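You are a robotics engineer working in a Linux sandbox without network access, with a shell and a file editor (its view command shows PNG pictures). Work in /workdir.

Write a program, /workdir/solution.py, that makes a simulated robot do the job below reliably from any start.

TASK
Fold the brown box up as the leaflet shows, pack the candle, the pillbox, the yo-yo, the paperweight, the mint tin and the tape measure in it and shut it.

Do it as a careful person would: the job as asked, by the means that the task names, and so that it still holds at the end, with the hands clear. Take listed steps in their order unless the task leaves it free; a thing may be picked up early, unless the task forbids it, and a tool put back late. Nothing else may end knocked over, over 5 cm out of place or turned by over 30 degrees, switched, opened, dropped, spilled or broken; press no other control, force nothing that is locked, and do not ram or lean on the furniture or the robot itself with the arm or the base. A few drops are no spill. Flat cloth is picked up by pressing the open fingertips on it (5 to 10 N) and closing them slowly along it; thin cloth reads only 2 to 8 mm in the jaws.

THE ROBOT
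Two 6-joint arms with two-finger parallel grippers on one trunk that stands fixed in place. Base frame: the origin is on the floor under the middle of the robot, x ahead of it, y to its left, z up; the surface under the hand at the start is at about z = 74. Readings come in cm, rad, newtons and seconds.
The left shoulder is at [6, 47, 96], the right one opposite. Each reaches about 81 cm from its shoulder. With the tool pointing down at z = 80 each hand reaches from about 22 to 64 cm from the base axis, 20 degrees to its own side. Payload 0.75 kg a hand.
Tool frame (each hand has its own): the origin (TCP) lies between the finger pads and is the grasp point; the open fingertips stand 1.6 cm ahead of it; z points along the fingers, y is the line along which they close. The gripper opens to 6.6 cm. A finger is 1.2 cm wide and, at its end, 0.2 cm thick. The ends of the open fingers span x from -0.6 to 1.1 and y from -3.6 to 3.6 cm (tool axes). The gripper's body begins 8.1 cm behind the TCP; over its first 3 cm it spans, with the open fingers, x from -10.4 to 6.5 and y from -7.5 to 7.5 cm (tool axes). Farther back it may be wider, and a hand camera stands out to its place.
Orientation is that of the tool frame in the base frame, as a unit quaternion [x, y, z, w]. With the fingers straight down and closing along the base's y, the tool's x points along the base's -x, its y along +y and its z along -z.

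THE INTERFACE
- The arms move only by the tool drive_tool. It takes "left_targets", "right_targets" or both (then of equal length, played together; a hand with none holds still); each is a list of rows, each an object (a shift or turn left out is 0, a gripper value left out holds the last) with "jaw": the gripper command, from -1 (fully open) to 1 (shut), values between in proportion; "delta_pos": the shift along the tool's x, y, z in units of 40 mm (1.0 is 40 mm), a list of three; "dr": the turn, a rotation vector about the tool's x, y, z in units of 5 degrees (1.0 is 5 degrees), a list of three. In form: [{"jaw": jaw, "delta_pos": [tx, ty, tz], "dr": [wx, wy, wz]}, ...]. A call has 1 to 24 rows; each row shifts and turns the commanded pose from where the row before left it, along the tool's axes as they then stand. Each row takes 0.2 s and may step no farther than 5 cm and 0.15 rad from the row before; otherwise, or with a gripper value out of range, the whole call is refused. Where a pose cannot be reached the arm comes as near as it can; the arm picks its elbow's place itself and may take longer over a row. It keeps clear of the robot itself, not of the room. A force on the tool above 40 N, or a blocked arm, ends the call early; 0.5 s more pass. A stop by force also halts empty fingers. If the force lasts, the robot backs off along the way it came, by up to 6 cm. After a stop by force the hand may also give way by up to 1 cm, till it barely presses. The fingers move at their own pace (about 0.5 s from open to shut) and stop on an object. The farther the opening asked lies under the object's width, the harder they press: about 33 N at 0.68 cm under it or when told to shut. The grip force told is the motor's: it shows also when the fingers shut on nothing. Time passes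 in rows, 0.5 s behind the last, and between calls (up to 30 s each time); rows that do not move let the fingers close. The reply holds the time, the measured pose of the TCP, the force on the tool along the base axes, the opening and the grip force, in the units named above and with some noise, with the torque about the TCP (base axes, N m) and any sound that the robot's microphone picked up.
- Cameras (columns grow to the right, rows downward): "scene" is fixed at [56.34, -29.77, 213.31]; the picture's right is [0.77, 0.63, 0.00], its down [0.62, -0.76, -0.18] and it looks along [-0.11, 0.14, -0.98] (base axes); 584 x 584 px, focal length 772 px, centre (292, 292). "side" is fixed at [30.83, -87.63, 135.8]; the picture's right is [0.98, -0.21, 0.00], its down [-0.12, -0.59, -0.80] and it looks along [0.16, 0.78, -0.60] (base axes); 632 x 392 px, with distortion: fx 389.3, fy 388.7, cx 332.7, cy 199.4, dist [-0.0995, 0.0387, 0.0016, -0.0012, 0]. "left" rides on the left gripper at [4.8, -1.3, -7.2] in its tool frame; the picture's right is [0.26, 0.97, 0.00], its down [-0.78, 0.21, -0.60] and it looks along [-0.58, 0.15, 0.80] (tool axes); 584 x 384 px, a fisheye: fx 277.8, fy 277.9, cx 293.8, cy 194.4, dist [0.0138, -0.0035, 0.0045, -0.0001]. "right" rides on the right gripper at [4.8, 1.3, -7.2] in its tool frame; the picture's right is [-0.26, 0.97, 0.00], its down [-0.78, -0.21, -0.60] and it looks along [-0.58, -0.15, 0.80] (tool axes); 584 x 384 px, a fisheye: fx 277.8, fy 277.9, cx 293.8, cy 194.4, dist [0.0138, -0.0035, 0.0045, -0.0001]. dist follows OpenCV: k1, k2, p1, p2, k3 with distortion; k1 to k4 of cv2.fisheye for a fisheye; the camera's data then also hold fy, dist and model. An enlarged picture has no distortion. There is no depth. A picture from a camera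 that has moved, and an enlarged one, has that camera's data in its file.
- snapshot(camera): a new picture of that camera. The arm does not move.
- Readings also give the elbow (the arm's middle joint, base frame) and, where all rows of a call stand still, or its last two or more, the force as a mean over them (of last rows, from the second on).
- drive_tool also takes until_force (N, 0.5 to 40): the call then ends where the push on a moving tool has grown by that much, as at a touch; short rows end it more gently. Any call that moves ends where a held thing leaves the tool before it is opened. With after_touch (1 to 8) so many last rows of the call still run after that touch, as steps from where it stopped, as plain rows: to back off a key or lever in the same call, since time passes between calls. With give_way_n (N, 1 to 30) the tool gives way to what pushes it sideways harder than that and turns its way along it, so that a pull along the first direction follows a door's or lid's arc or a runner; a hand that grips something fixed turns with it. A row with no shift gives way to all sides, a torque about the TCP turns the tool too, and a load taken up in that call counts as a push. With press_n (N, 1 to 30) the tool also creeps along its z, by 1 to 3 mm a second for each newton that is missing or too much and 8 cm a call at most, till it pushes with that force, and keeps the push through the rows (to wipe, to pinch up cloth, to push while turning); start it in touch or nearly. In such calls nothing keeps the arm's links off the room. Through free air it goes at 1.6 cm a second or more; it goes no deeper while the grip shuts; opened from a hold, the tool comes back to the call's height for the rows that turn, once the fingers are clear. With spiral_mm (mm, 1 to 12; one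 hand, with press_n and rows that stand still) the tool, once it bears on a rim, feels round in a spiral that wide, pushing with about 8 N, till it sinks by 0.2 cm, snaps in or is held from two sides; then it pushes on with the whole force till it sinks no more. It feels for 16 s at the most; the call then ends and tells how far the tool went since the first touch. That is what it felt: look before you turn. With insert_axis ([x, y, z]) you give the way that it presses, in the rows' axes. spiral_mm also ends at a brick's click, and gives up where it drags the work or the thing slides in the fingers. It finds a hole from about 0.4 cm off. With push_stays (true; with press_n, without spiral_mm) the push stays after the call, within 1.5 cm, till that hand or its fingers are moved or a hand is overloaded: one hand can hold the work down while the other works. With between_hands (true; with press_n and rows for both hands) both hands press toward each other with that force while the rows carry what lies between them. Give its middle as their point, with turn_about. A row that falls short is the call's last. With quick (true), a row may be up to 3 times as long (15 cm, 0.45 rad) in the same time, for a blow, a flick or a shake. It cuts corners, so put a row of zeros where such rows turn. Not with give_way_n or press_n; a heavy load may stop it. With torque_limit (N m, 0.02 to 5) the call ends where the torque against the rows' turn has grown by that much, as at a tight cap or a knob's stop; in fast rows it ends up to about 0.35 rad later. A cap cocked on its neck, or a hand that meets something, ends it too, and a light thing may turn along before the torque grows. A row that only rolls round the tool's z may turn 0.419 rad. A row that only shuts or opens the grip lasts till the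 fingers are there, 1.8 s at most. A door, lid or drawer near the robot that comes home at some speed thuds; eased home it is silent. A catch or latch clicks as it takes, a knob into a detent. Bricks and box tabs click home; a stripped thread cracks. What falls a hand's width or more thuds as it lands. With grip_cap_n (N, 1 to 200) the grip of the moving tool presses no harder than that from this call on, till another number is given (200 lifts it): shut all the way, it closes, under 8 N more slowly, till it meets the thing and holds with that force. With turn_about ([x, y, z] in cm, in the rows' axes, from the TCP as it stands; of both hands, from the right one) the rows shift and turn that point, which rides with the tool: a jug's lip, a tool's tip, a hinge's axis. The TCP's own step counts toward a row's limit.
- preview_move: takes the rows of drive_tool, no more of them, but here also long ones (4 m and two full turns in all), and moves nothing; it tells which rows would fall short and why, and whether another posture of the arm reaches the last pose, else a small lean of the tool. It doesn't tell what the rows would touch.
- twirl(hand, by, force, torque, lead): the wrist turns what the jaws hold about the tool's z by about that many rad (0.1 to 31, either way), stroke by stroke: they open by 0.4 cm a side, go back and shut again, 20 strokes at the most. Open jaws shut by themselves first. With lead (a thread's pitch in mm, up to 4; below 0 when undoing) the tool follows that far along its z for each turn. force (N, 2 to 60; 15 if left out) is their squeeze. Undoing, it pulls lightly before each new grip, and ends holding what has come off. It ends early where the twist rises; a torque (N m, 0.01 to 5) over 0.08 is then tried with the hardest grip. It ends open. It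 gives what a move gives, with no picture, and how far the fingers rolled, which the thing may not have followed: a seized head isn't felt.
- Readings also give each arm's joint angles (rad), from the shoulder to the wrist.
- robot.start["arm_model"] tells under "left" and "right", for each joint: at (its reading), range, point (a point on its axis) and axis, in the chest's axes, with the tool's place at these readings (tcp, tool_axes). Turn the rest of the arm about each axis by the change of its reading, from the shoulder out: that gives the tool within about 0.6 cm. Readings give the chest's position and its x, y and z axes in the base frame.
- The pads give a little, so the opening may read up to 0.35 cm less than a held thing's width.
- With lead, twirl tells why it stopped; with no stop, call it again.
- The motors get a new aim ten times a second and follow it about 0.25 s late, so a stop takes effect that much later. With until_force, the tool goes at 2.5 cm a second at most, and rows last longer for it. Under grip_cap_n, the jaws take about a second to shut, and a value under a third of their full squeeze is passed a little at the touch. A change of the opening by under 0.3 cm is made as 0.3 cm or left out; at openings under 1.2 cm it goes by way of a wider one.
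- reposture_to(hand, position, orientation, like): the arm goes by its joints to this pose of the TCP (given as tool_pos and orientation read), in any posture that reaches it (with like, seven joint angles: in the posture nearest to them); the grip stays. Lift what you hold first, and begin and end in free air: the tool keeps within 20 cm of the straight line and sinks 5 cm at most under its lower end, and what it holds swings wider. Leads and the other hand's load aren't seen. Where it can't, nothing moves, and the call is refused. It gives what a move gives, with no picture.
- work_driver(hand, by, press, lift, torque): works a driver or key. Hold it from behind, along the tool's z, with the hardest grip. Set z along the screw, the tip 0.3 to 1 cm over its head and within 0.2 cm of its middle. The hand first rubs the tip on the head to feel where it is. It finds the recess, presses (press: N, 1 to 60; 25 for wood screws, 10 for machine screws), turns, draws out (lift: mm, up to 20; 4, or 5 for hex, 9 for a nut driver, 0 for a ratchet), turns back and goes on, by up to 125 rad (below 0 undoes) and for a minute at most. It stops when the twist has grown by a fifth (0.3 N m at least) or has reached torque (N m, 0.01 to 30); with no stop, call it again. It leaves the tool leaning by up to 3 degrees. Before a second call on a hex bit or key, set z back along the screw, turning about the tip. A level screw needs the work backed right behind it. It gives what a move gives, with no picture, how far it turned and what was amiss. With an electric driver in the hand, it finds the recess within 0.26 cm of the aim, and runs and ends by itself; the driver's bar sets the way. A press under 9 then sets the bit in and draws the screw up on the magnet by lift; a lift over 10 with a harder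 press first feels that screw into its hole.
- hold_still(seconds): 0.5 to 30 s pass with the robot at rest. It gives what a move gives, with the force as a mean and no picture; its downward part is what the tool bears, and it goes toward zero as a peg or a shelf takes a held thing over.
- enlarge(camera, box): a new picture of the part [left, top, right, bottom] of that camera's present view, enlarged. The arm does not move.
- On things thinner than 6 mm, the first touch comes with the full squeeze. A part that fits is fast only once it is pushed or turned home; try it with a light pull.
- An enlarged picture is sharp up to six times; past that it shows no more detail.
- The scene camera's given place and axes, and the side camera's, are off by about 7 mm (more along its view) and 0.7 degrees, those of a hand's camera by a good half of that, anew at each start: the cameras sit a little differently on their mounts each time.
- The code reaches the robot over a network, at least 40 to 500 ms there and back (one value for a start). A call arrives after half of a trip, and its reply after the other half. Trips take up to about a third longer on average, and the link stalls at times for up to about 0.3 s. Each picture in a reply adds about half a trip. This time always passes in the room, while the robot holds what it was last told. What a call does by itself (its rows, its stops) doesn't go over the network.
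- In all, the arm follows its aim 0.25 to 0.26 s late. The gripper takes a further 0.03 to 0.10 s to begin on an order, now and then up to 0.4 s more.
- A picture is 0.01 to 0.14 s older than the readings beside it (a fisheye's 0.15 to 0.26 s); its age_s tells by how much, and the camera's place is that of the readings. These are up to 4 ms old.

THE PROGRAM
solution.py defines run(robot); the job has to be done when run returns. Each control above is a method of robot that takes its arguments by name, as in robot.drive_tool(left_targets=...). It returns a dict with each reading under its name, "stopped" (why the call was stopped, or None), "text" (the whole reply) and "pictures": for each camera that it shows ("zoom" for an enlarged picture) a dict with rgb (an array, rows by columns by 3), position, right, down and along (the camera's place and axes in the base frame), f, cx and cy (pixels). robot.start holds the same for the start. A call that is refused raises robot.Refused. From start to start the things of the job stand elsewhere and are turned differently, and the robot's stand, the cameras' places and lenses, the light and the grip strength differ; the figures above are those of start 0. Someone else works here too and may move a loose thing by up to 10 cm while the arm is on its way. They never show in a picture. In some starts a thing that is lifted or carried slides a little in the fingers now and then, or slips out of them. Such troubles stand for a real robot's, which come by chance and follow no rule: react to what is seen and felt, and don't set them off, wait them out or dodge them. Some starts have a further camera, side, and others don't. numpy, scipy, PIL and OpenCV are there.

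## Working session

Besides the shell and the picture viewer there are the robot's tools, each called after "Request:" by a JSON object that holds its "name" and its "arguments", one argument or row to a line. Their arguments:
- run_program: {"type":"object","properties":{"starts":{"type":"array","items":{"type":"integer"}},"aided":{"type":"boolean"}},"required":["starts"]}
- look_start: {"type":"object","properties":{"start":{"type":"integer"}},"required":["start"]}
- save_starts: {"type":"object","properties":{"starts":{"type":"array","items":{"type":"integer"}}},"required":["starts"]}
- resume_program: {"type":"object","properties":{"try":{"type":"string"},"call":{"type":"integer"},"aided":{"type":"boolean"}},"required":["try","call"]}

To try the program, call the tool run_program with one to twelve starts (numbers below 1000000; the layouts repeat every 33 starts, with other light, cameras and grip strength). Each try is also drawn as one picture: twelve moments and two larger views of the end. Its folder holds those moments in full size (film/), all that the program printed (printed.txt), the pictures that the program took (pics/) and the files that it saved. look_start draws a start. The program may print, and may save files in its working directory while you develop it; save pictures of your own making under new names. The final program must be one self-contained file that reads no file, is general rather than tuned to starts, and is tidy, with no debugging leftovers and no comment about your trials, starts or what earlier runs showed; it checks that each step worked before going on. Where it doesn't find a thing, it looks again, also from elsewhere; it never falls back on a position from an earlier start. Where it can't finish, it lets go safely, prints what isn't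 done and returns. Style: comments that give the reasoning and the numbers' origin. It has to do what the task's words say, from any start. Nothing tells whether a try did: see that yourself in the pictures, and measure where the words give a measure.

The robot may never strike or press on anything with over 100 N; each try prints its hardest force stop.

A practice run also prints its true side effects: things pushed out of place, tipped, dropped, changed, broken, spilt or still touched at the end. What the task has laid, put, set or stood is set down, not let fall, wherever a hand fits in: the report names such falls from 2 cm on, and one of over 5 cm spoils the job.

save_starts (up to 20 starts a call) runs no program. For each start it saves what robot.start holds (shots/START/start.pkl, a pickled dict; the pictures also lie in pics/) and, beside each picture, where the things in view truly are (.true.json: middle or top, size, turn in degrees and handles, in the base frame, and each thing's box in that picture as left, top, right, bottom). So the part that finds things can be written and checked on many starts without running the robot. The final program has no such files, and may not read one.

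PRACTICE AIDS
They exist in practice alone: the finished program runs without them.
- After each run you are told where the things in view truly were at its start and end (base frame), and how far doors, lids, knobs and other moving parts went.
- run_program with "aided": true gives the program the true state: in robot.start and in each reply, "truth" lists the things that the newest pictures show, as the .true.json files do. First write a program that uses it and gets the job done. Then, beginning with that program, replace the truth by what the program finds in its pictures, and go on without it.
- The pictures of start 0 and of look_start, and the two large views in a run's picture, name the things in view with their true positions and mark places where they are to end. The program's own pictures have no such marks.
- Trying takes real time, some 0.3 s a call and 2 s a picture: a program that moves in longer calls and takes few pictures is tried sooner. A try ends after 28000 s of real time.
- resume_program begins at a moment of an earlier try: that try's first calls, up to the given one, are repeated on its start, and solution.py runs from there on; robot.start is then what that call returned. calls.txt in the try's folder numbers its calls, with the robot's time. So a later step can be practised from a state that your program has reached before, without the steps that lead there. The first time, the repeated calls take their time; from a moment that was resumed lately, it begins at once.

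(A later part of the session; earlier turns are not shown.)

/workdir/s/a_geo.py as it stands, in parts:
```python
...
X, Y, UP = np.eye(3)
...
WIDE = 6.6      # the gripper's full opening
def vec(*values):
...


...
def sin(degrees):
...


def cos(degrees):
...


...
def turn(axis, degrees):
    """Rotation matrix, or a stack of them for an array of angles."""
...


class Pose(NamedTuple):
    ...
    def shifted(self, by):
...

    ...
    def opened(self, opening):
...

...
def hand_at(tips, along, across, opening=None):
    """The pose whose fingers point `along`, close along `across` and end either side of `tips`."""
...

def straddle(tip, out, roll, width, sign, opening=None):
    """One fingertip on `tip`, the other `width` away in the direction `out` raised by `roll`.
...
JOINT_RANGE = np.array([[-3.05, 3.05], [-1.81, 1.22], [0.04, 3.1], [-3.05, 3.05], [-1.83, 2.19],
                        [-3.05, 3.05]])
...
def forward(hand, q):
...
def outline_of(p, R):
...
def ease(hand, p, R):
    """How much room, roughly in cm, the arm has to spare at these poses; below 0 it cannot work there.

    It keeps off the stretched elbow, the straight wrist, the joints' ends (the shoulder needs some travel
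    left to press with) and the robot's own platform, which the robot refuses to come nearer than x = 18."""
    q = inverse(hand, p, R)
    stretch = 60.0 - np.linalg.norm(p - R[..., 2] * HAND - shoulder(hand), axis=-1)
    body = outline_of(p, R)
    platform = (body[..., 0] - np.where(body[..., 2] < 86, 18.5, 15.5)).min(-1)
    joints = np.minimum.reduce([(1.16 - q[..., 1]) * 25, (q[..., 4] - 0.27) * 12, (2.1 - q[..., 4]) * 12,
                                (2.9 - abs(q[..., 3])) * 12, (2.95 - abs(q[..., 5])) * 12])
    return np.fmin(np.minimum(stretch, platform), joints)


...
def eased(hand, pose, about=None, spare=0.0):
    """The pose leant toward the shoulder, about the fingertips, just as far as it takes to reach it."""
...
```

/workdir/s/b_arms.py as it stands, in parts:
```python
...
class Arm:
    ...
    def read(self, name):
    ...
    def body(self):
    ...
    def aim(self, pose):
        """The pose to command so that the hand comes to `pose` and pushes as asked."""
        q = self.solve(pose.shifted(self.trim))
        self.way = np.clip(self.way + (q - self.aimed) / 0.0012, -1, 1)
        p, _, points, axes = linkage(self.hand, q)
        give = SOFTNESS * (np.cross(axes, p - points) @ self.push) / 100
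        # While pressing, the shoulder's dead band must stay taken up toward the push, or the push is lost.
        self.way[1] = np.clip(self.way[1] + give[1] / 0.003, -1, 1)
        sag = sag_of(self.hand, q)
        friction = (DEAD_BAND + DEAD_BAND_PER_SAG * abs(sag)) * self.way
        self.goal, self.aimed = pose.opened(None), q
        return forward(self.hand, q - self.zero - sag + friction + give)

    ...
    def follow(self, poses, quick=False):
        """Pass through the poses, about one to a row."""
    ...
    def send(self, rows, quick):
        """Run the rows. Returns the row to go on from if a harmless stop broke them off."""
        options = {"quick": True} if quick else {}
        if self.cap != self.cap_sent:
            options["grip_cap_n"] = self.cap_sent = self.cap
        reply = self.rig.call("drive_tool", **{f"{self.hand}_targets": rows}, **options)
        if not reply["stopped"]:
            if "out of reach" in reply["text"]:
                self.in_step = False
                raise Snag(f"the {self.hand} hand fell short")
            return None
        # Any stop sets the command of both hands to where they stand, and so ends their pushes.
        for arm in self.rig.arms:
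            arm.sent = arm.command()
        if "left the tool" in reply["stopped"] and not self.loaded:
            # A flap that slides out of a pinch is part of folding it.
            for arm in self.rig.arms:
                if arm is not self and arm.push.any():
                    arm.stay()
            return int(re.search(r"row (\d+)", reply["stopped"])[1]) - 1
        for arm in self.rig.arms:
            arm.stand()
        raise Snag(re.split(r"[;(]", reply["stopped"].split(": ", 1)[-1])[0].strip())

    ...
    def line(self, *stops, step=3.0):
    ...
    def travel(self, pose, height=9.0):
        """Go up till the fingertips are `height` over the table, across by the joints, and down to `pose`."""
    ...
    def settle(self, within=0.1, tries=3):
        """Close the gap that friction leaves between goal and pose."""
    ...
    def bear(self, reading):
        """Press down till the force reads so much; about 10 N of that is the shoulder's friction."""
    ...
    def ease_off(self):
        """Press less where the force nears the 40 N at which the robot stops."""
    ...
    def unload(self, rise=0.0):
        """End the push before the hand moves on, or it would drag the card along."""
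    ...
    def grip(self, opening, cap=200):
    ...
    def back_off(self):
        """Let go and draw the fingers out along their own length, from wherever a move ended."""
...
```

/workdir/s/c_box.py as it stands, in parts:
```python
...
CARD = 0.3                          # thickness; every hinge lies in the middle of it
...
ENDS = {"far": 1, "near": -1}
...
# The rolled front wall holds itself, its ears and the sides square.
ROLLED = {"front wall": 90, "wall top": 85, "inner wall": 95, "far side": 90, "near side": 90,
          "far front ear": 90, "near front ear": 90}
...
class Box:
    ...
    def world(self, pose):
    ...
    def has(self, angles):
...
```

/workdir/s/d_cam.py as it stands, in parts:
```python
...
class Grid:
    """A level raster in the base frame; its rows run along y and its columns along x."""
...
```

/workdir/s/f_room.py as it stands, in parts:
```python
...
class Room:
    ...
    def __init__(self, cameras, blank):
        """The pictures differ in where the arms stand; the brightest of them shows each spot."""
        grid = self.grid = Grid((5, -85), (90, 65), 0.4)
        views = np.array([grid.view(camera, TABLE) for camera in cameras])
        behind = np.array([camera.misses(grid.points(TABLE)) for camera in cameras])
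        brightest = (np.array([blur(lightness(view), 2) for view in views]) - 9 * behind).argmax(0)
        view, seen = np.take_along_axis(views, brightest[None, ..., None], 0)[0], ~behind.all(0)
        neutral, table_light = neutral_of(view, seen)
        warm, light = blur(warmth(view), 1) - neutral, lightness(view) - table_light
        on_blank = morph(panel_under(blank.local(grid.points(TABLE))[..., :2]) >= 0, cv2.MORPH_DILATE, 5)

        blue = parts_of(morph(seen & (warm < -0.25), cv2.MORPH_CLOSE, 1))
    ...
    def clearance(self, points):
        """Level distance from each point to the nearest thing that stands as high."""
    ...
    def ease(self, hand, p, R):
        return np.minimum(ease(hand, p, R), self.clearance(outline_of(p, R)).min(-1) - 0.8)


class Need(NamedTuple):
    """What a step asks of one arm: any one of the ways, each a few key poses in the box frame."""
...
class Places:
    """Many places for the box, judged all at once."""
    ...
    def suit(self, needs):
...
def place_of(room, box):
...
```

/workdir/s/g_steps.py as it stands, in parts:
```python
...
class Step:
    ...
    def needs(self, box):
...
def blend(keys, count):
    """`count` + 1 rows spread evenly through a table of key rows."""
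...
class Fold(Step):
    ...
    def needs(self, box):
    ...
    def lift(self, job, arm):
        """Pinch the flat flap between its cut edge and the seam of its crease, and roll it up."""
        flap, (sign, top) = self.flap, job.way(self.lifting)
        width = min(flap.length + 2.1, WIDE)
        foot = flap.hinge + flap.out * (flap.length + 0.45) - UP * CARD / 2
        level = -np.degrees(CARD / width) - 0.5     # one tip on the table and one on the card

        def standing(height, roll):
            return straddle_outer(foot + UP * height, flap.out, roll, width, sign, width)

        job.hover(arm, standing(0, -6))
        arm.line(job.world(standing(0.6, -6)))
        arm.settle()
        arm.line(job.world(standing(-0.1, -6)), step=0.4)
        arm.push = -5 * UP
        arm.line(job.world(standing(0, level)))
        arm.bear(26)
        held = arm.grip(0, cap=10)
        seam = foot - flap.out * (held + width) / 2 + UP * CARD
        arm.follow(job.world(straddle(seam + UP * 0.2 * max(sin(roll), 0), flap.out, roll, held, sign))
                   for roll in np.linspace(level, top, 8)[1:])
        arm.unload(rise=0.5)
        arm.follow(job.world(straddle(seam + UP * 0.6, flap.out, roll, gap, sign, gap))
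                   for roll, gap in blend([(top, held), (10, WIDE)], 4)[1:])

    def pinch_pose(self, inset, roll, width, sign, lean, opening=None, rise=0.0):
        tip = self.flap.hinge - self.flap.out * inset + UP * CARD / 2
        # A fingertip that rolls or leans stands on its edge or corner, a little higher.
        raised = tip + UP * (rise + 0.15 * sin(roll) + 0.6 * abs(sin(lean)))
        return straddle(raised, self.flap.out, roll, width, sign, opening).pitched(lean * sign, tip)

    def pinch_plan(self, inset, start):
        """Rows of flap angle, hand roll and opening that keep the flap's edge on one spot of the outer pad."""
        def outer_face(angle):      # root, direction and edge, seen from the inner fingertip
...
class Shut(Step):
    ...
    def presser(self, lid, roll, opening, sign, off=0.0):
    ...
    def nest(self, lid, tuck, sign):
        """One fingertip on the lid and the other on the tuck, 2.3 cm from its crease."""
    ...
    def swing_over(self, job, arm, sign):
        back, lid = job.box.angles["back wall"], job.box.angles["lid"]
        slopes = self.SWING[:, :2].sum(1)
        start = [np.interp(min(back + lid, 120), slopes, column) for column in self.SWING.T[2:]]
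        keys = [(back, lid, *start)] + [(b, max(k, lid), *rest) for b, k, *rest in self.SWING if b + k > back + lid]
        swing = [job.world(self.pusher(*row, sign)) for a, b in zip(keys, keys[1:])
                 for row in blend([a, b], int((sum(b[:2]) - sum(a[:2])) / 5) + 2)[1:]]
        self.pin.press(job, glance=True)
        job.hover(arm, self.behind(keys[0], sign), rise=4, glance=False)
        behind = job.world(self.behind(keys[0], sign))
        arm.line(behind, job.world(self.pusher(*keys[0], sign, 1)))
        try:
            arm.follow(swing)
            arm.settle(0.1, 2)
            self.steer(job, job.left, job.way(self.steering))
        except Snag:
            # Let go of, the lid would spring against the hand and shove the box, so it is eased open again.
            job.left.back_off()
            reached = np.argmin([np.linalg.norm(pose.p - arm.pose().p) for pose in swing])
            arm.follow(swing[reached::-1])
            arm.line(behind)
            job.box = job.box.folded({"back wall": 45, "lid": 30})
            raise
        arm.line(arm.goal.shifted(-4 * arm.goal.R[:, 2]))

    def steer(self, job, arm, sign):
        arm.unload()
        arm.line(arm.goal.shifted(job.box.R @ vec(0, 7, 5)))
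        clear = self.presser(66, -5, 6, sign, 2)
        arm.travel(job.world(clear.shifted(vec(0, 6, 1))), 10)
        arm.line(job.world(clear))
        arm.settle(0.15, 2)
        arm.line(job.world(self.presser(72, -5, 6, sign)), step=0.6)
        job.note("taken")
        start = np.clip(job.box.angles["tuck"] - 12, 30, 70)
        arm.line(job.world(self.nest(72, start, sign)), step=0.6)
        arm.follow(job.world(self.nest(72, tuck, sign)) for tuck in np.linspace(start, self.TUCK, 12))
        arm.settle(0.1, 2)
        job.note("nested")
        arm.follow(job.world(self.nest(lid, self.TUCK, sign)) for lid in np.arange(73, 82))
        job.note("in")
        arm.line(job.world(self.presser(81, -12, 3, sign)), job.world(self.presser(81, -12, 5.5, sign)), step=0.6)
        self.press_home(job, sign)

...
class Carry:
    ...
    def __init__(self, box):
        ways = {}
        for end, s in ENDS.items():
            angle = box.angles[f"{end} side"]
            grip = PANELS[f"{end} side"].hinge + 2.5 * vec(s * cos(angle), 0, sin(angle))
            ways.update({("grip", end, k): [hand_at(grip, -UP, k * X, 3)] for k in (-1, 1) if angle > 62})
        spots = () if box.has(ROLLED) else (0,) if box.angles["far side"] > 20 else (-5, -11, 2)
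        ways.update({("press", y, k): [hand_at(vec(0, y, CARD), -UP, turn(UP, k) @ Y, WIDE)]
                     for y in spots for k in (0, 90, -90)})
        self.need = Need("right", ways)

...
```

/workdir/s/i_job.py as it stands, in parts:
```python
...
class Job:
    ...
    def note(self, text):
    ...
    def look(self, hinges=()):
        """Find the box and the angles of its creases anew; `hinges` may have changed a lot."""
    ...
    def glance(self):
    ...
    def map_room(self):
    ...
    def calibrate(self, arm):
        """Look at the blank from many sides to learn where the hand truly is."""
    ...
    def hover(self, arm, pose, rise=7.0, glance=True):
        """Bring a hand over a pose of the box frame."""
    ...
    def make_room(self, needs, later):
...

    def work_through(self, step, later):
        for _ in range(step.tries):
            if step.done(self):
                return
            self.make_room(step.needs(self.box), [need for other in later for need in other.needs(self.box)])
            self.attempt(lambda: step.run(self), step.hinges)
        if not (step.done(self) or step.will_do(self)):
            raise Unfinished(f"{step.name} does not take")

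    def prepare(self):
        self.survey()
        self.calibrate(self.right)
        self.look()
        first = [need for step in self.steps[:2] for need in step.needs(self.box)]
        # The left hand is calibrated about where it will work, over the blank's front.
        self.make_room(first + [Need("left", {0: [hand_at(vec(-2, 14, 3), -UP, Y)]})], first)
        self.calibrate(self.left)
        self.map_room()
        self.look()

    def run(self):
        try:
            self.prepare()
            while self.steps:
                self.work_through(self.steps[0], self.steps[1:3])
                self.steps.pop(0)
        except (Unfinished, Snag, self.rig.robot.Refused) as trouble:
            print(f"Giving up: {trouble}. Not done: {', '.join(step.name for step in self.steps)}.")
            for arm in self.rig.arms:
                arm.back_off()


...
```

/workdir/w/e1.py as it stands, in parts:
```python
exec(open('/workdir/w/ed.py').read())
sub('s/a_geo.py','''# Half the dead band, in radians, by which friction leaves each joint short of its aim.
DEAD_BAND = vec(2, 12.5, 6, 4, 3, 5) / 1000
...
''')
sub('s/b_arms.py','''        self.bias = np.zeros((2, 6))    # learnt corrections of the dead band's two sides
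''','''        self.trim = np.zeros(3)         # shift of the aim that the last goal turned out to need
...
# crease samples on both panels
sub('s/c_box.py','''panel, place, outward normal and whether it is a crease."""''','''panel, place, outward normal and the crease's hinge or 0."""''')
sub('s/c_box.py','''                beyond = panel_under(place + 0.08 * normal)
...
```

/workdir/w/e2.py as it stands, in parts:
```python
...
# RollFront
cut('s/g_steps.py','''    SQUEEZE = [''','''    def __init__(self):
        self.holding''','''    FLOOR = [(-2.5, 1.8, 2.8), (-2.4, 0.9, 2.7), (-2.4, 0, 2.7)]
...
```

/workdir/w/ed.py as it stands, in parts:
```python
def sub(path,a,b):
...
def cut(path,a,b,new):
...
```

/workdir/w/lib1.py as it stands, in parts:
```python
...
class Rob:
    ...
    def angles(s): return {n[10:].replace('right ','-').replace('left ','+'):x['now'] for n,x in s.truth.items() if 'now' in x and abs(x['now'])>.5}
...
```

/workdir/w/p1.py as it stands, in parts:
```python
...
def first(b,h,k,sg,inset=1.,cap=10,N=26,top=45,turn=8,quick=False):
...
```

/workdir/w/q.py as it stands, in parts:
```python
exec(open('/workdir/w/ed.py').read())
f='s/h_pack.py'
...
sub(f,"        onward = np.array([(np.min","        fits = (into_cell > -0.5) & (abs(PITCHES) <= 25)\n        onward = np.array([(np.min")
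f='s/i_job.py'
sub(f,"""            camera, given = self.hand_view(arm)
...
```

```bash
cd /workdir; cp -r s w/s_bak11a; cat > /tmp/e4.py <<'E'
exec(open('/workdir/w/ed.py').read())
# A: first lift
cut('s/g_steps.py','        width = min(flap.length + 2.1, WIDE)','    def pinch_pose(','''        width = min(flap.length + 2.1, WIDE)
        middle = flap.hinge + flap.out * (flap.length + 0.45 - width / 2) - UP * CARD / 2

        def standing(roll, gap, height=0.0, opening=None):
            """On the outer fingertip, which is on the table, or on the inner one, which is on the card."""
            tips = middle + UP * (height + max(-sin(roll) * gap / 2, CARD + sin(roll) * gap / 2))
            return job.world(straddle(tips - (flap.out * cos(roll) + UP * sin(roll)) * gap / 2, flap.out, roll, gap, sign, opening))

        job.travel(arm, eased(arm.hand, standing(-6, width, 7, width), spare=-0.25))
        job.glance()
        arm.line(standing(-6, width, 0.6))
        arm.settle()
        arm.line(standing(-6, width, -0.1), step=0.4)
        arm.push = -5 * UP
        arm.line(standing(-4, width))
        arm.bear(25)
        held = arm.grip(0, cap=10)
        # Both tips bear at about -3 degrees. The hand rolls slowly through that, for only then can the outer
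        # tip slide up to the edge; a moment later it would pass over it.
        arm.follow(standing(roll, held) for roll in np.arange(-3.4, 2, 0.6))
        held = arm.read("width")
        seam = middle - flap.out * held / 2 + UP * CARD
        arm.ease_off()
        arm.follow(job.world(straddle(seam + UP * 0.2 * sin(roll), flap.out, roll, held, sign))
                   for roll in np.linspace(2, top, 9)[1:])
        arm.unload(rise=0.5)
        arm.follow(job.world(straddle(seam + UP * 0.6, flap.out, roll, gap, sign, gap))
                   for roll, gap in blend([(top, held), (10, WIDE)], 4)[1:])

''')
sub('s/g_steps.py','''            tips = middle + UP * (height + max(-sin(roll) * gap / 2, CARD + sin(roll) * gap / 2))
            return job.world(straddle(tips - (flap.out * cos(roll) + UP * sin(roll)) * gap / 2, flap.out, roll, gap, sign, opening))

        job.travel(arm, eased(arm.hand, standing(-6, width, 7, width), spare=-0.25))
        job.glance()
        arm.line(standing(-6, width, 0.6))
        arm.settle()
        arm.line(standing(-6, width, -0.1), step=0.4)
        arm.push = -5 * UP
        arm.line(standing(-4, width))
''','''            inner = middle - flap.out * cos(roll) * gap / 2 + UP * (height + max(-sin(roll) * gap, CARD))
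            return straddle(inner, flap.out, roll, gap, sign)

        job.hover(arm, standing(-6, width).opened(width))
        arm.line(job.world(standing(-6, width, 0.6)))
        arm.settle()
        arm.line(job.world(standing(-6, width, -0.1)), step=0.4)
        arm.push = -5 * UP
        arm.line(job.world(standing(-4, width)))
''')
sub('s/g_steps.py','def standing(roll, gap, height=0.0, opening=None):','def standing(roll, gap, height=0.0):')
sub('s/g_steps.py','arm.follow(standing(roll, held) for roll in np.arange(-3.4, 2, 0.6))','arm.follow(job.world(standing(roll, held)) for roll in np.arange(-3.4, 2, 0.6))')
# B
sub('s/b_arms.py','        return forward(self.hand, q - self.zero - sag + friction + give)','        return forward(self.hand, np.clip(q - self.zero - sag + friction + give, *(JOINT_RANGE + (0.01, -0.01)).T))')
sub('s/a_geo.py','np.where(body[..., 2] < 86, 18.5, 15.5)','np.where(body[..., 2] < 86, 19.3, 16)')
sub('s/a_geo.py','(1.16 - q[..., 1]) * 25','(1.15 - q[..., 1]) * 25')
# F
sub('s/f_room.py','''        return np.minimum(ease(hand, p, R), self.clearance(outline_of(p, R)).min(-1) - 0.8)''','''        return np.minimum(ease(hand, p, R), self.clearance(outline_of(p, R)).min(-1) - 0.8) - self.caution''')
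sub('s/f_room.py','''        grid = self.grid = Grid((5, -85), (90, 65), 0.4)
''','''        self.caution = 0.0      # room that is asked on top, after a move was refused
        grid = self.grid = Grid((5, -85), (90, 65), 0.4)
''')
sub('s/i_job.py','''            for arm in self.rig.arms:
                arm.back_off()
        self.look(hinges)''','''            for arm in self.rig.arms:
                self.room.caution += 1.0 * (not arm.in_step)
                arm.back_off()
        self.look(hinges)''')
sub('s/i_job.py','''    def work_through(self, step, later):
''','''    def work_through(self, step, later):
        self.room.caution = 0.0
''')
# C
cut('s/g_steps.py','        spots = () if box.has(ROLLED)',None,'''        # Fingertips that stand close together both bear even if the hand is a little askew, so they can turn the blank.
        spots = () if ways else (0,) if max(box.angles[f"{end} side"] for end in ENDS) > 20 else (-5, -11, 2)
        ways.update({("press", y, k): [hand_at(vec(0, y, CARD), -UP, turn(UP, k) @ Y, 2.4)]
                     for y in spots for k in (0, 90, -90)})
        self.need = Need("right", ways)

    def run(self, job, place):
        arm, ways = job.right, self.need.ways
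        both = Places(job.room, np.array([job.box.origin, place.origin]), vec(job.box.yaw, place.yaw))
        way = max(ways, key=lambda k: min(both.ease("right", ways[k]).min(), 0.5))
        pose = ways[way][0]
        job.hover(arm, pose)
        arm.line(job.world(pose), step=1.5)
        if way[0] == "grip":
            arm.grip(0)
        else:
            arm.bear(19)
        job.box = place
        goal = job.world(pose.opened(None))
        arm.line(goal, step=1)
        # Friction holds the soft arm back, so it is led past the place by as much as it lags.
        lag = np.clip(goal.p - arm.pose().p, -2, 2) * (1, 1, 0)
        arm.line(goal.shifted(lag), goal.shifted(lag), goal, step=1)
        arm.unload()
        arm.grip(pose.opening)
''')
# D
cut('s/i_job.py','        first = [need for step in self.steps[:2]','    def run(self)','''        sides = self.steps[:2]
        # The left hand is calibrated about where it will work, over the blank's front.
        self.make_room([Need("left", {0: [hand_at(vec(-2, 14, 3), -UP, Y)]})],
                       [need for step in sides for need in step.needs(self.box)])
        self.calibrate(self.left)
        self.map_room()
        self.look()
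        # The handier side goes first; once it stands, the blank is easily carried by it.
        here = place_of(self.room, self.box)
        self.steps[:2] = sorted(sides, key=lambda step: -min(here.suit(step.needs(self.box))[0], 1.5))

''')
# E
cut('s/g_steps.py','        slopes = self.SWING[:, :2].sum(1)','        swing = [job.world','''        if lid > 25:
            # A creased lid would bend before the back wall rose and jam its wings on the ears, so the
            # fingertips push at the corner first.
            keys = [(back, lid, 0.6, 55, 1.2), (self.BACK, lid, 0.6, 55, 1.2), self.SWING[-1]]
        else:
            start = [np.interp(back + lid, self.SWING[:, :2].sum(1), column) for column in self.SWING.T[2:]]
            keys = [(back, lid, *start)] + [(b, max(k, lid), *rest) for b, k, *rest in self.SWING if b + k > back + lid]
''')
sub('s/g_steps.py','''for row in blend([a, b], int((sum(b[:2]) - sum(a[:2])) / 5) + 2)[1:]]''','''for row in blend([a, b], int(abs(np.subtract(b, a)) @ (0.2, 0.2, 0, 0, 1)) + 2)[1:]]''')
sub('s/g_steps.py','''        arm.follow(job.world(self.nest(lid, self.TUCK, sign)) for lid in np.arange(73, 82))
        job.note("in")
        arm.line(job.world(self.presser(81, -12, 3, sign)), job.world(self.presser(81, -12, 5.5, sign)), step=0.6)
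''','''        # The outer finger comes to lie on the front wall at about 82 degrees; the lid goes on down as it lets go.
        arm.follow(job.world(self.nest(lid, self.TUCK, sign)) for lid in (*range(73, 84), 83))
        job.note("in")
        arm.line(job.world(self.presser(86, -12, 3, sign)), job.world(self.presser(86, -12, 5.5, sign)), step=0.6)
''')
sub('s/c_box.py','"wall top": 85, "inner wall": 95','"wall top": 83, "inner wall": 97')
E
python3 /tmp/e4.py; cat w/xbuild.sh; (python3 w/mock.py 0 1 2 3 4 5 6 7 8 9 > /tmp/m1.txt 2>&1 & python3 w/mock.py 10 11 12 13 14 15 16 17 18 19 > /tmp/m2.txt 2>&1; wait); cat /tmp/m1.txt /tmp/m2.txt | sed 's/| GAP RollFriis:-[0-9.]*//; s/cpu[0-9]* //' | cut -c1-330
```

```text
#!/bin/bash
# xbuild.sh RESUME EXPFILE [python assignments]: run exp(job) after loading a state
cd /workdir; w/build.sh 1 "$1" ""; cat "$2" >> solution.py; echo "$3" >> solution.py
cat >> solution.py <<'F'
def run(robot):
    try: exp(Dev(robot))
    except SystemExit: pass
    except Exception: print(traceback.format_exc()[-900:])
F
python3 -c "exec(open('/workdir/solution.py').read())"; rm -f out.txt
0 t1219 n502 Earbei>(38,-19,8) RollFriis>(39,-10,8) maxpitch 25 | BAD Foldtfs:-1.1/4.2 Foldtfw:-1.5/8.2  RaiseBtbw:-0.8
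1 t1302 n533 Foldtfs>(42,-14,-4) Earfei>(38,-18,-4) RollFriis>(41,-11,-4) BackEatbe>(41,-11,12) Shutstl>(41,-6,12) maxpitch 10 | BAD  
2 t1328 n537 Foldtfs>(41,-11,-12) Earfei>(37,-16,-12) RollFriis>(41,-11,-4) BackEatbe>(41,-11,12) Shutstl>(38,-9,4) maxpitch 30 | BAD  
Stopped (a pose is out of the left arm's reach); looking again.
Stopped (a pose is out of the left arm's reach); looking again.
Stopped (a pose is out of the left arm's reach); looking again.
Stopped (a pose is out of the left arm's reach); looking again.
Stopped (a pose is out of the left arm's reach); looking again.
3 t1114 n497 cal6 cal>(26,-31,-24) Foldtns>(34,-37,-60) Earbei>(44,-31,-60) Foldtwt>(39,-36,-56) RaiseFtfw>(26,-36,-32) RaiseFtfw>(26,-29,-32) [RaiseFtfw -5.0] [RaiseFtfw -0.8] RollFriis>(31,-24,-40) [RollFriis -5.9] Foldtfw>(36,-25,-32) [Foldtfw -0.5] Foldtnw>(47,-35,-56) Foldtnw>(49,-33,-56) [Foldtnw -1.7] Foldftt>(49,-29,-48)
4 t1290 n536 cal>(41,-16,12) Earfei>(41,-16,-16) Earfei>(36,-20,-8) RollFriis>(41,-11,-4) BackEatbe>(39,-12,8) Shutstl>(38,-9,8) maxpitch 15 | BAD  
5 t1256 n512 Foldtfs>(40,-13,0) Earfei>(38,-19,0) RollFriis>(41,-10,0) Packttm>(38,-11,8) maxpitch 25 | BAD  
6 t1327 n539 cal>(41,-16,12) Earfei>(41,-16,-12) Earfei>(38,-17,-12) RollFriis>(41,-11,-4) BackEatbe>(41,-11,12) Shutstl>(38,-9,8) maxpitch 10 | BAD  
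7 t1287 n522 Earfei>(36,-15,-8) RollFriis>(41,-11,-4) BackEatbe>(41,-11,12) Shutstl>(38,-9,8) maxpitch 10 | BAD  
8 t1245 n512 cal>(41,-14,0) Earfei>(37,-17,0) RollFriis>(41,-10,0) Packttm>(37,-10,8) maxpitch 15 | BAD  
9 t1309 n525 Earfei>(37,-16,-12) RollFriis>(41,-11,-4) BackEatbe>(41,-11,12) Shutstl>(38,-9,8) maxpitch 15 | BAD  
10 t1287 n529 cal>(41,-13,-12) Earfei>(37,-17,-8) RollFriis>(41,-11,-4) BackEatbe>(41,-11,12) Shutstl>(38,-9,8) maxpitch 25 | BAD  
11 t1267 n520 cal>(39,-18,4) Foldtns>(42,-20,-16) Earfei>(35,-24,8) RollFriis>(38,-13,4) Packttm>(37,-13,32) Shutstl>(36,-11,8) maxpitch 35 | BAD Foldtfw:-1.6/6.8 
12 t1333 n547 cal>(35,-20,32) cal>(35,-19,32) cal5 Foldtns>(45,-26,-24) RaiseFtfw>(35,-20,-12) RollFriis>(35,-12,32) Foldtfw>(35,-24,32) BackEatbe>(37,-14,8) Shutstl>(33,-12,-8) maxpitch 40 | BAD cal:-2.6/9.0 Foldtfs:-1.8/8.1 Foldtfw:-1.1/4.8 
13 t1228 n510 Foldtns>(41,-13,0) Earbei>(37,-17,0) RollFriis>(41,-10,0) Packttm>(37,-10,8) maxpitch 15 | BAD  
14 t1308 n532 Foldtns>(41,-12,-4) Earfei>(37,-17,-4) RollFriis>(41,-11,-4) BackEatbe>(41,-11,12) Shutstl>(38,-9,8) maxpitch 10 | BAD Foldtfs:-0.8/2.0 
15 t1319 n532 cal>(43,-15,24) Foldtfs>(42,-15,-4) Earfei>(40,-22,0) RollFriis>(41,-10,0) Packttm>(41,-12,16) Shutstl>(41,-7,8) maxpitch 15 | BAD  
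16 t1297 n526 Earfei>(37,-16,-12) RollFriis>(41,-11,-4) BackEatbe>(41,-11,12) Shutstl>(38,-9,8) maxpitch 20 | BAD Foldtfs:-1.0/1.6 
17 t1305 n531 Foldtns>(41,-10,-12) Earfei>(38,-17,-12) RollFriis>(41,-11,-4) BackEatbe>(41,-11,12) Shutstl>(38,-9,8) maxpitch 10 | BAD  
Stopped (a pose is out of the left arm's reach); looking again.
18 t1315 n546 cal>(43,-20,4) Earfei>(47,-22,-20) Earfei>(40,-23,16) RaiseFtfw>(40,-21,20) RollFriis>(40,-13,4) [RollFriis -0.4] BackEatbe>(40,-12,16) Packttm>(40,-19,16) Shutstl>(39,-12,12) [Shutstl -1.0] maxpitch 35 | BAD Foldtfw:-1.5/7.4 
19 t1323 n541 cal>(43,-15,32) Foldtns>(46,-17,-16) Earfei>(41,-24,8) RaiseFtfw>(41,-19,8) RollFriis>(41,-11,4) Packttm>(42,-10,20) Shutstl>(42,-6,12) maxpitch 25 | BAD Foldtfw:-1.3/9.0 
```

```bash
cd /workdir; ls; wc -l s/*.py w/dev.py; cat w/build.sh
```

```text
pics
runs
s
shots
solution.py
start0
trace.txt
w
   216 s/a_geo.py
   248 s/b_arms.py
   188 s/c_box.py
   118 s/d_cam.py
   204 s/e_fit.py
   180 s/f_room.py
   664 s/g_steps.py
   346 s/h_pack.py
   265 s/i_job.py
   129 w/dev.py
  2558 total
#!/bin/bash
# build.sh [TRUST] [RESUME] [UNTIL]
cd /workdir; cat s/*.py w/dev.py > solution.py
printf 'VERBOSE=%s\nRESUME="%s"\nUNTIL="%s"\nFROM="%s"\n' "${1:-1}" "$2" "$3" "$4" >> solution.py
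python3 -c "exec(open('/workdir/solution.py').read())"; rm -f out.txt
```

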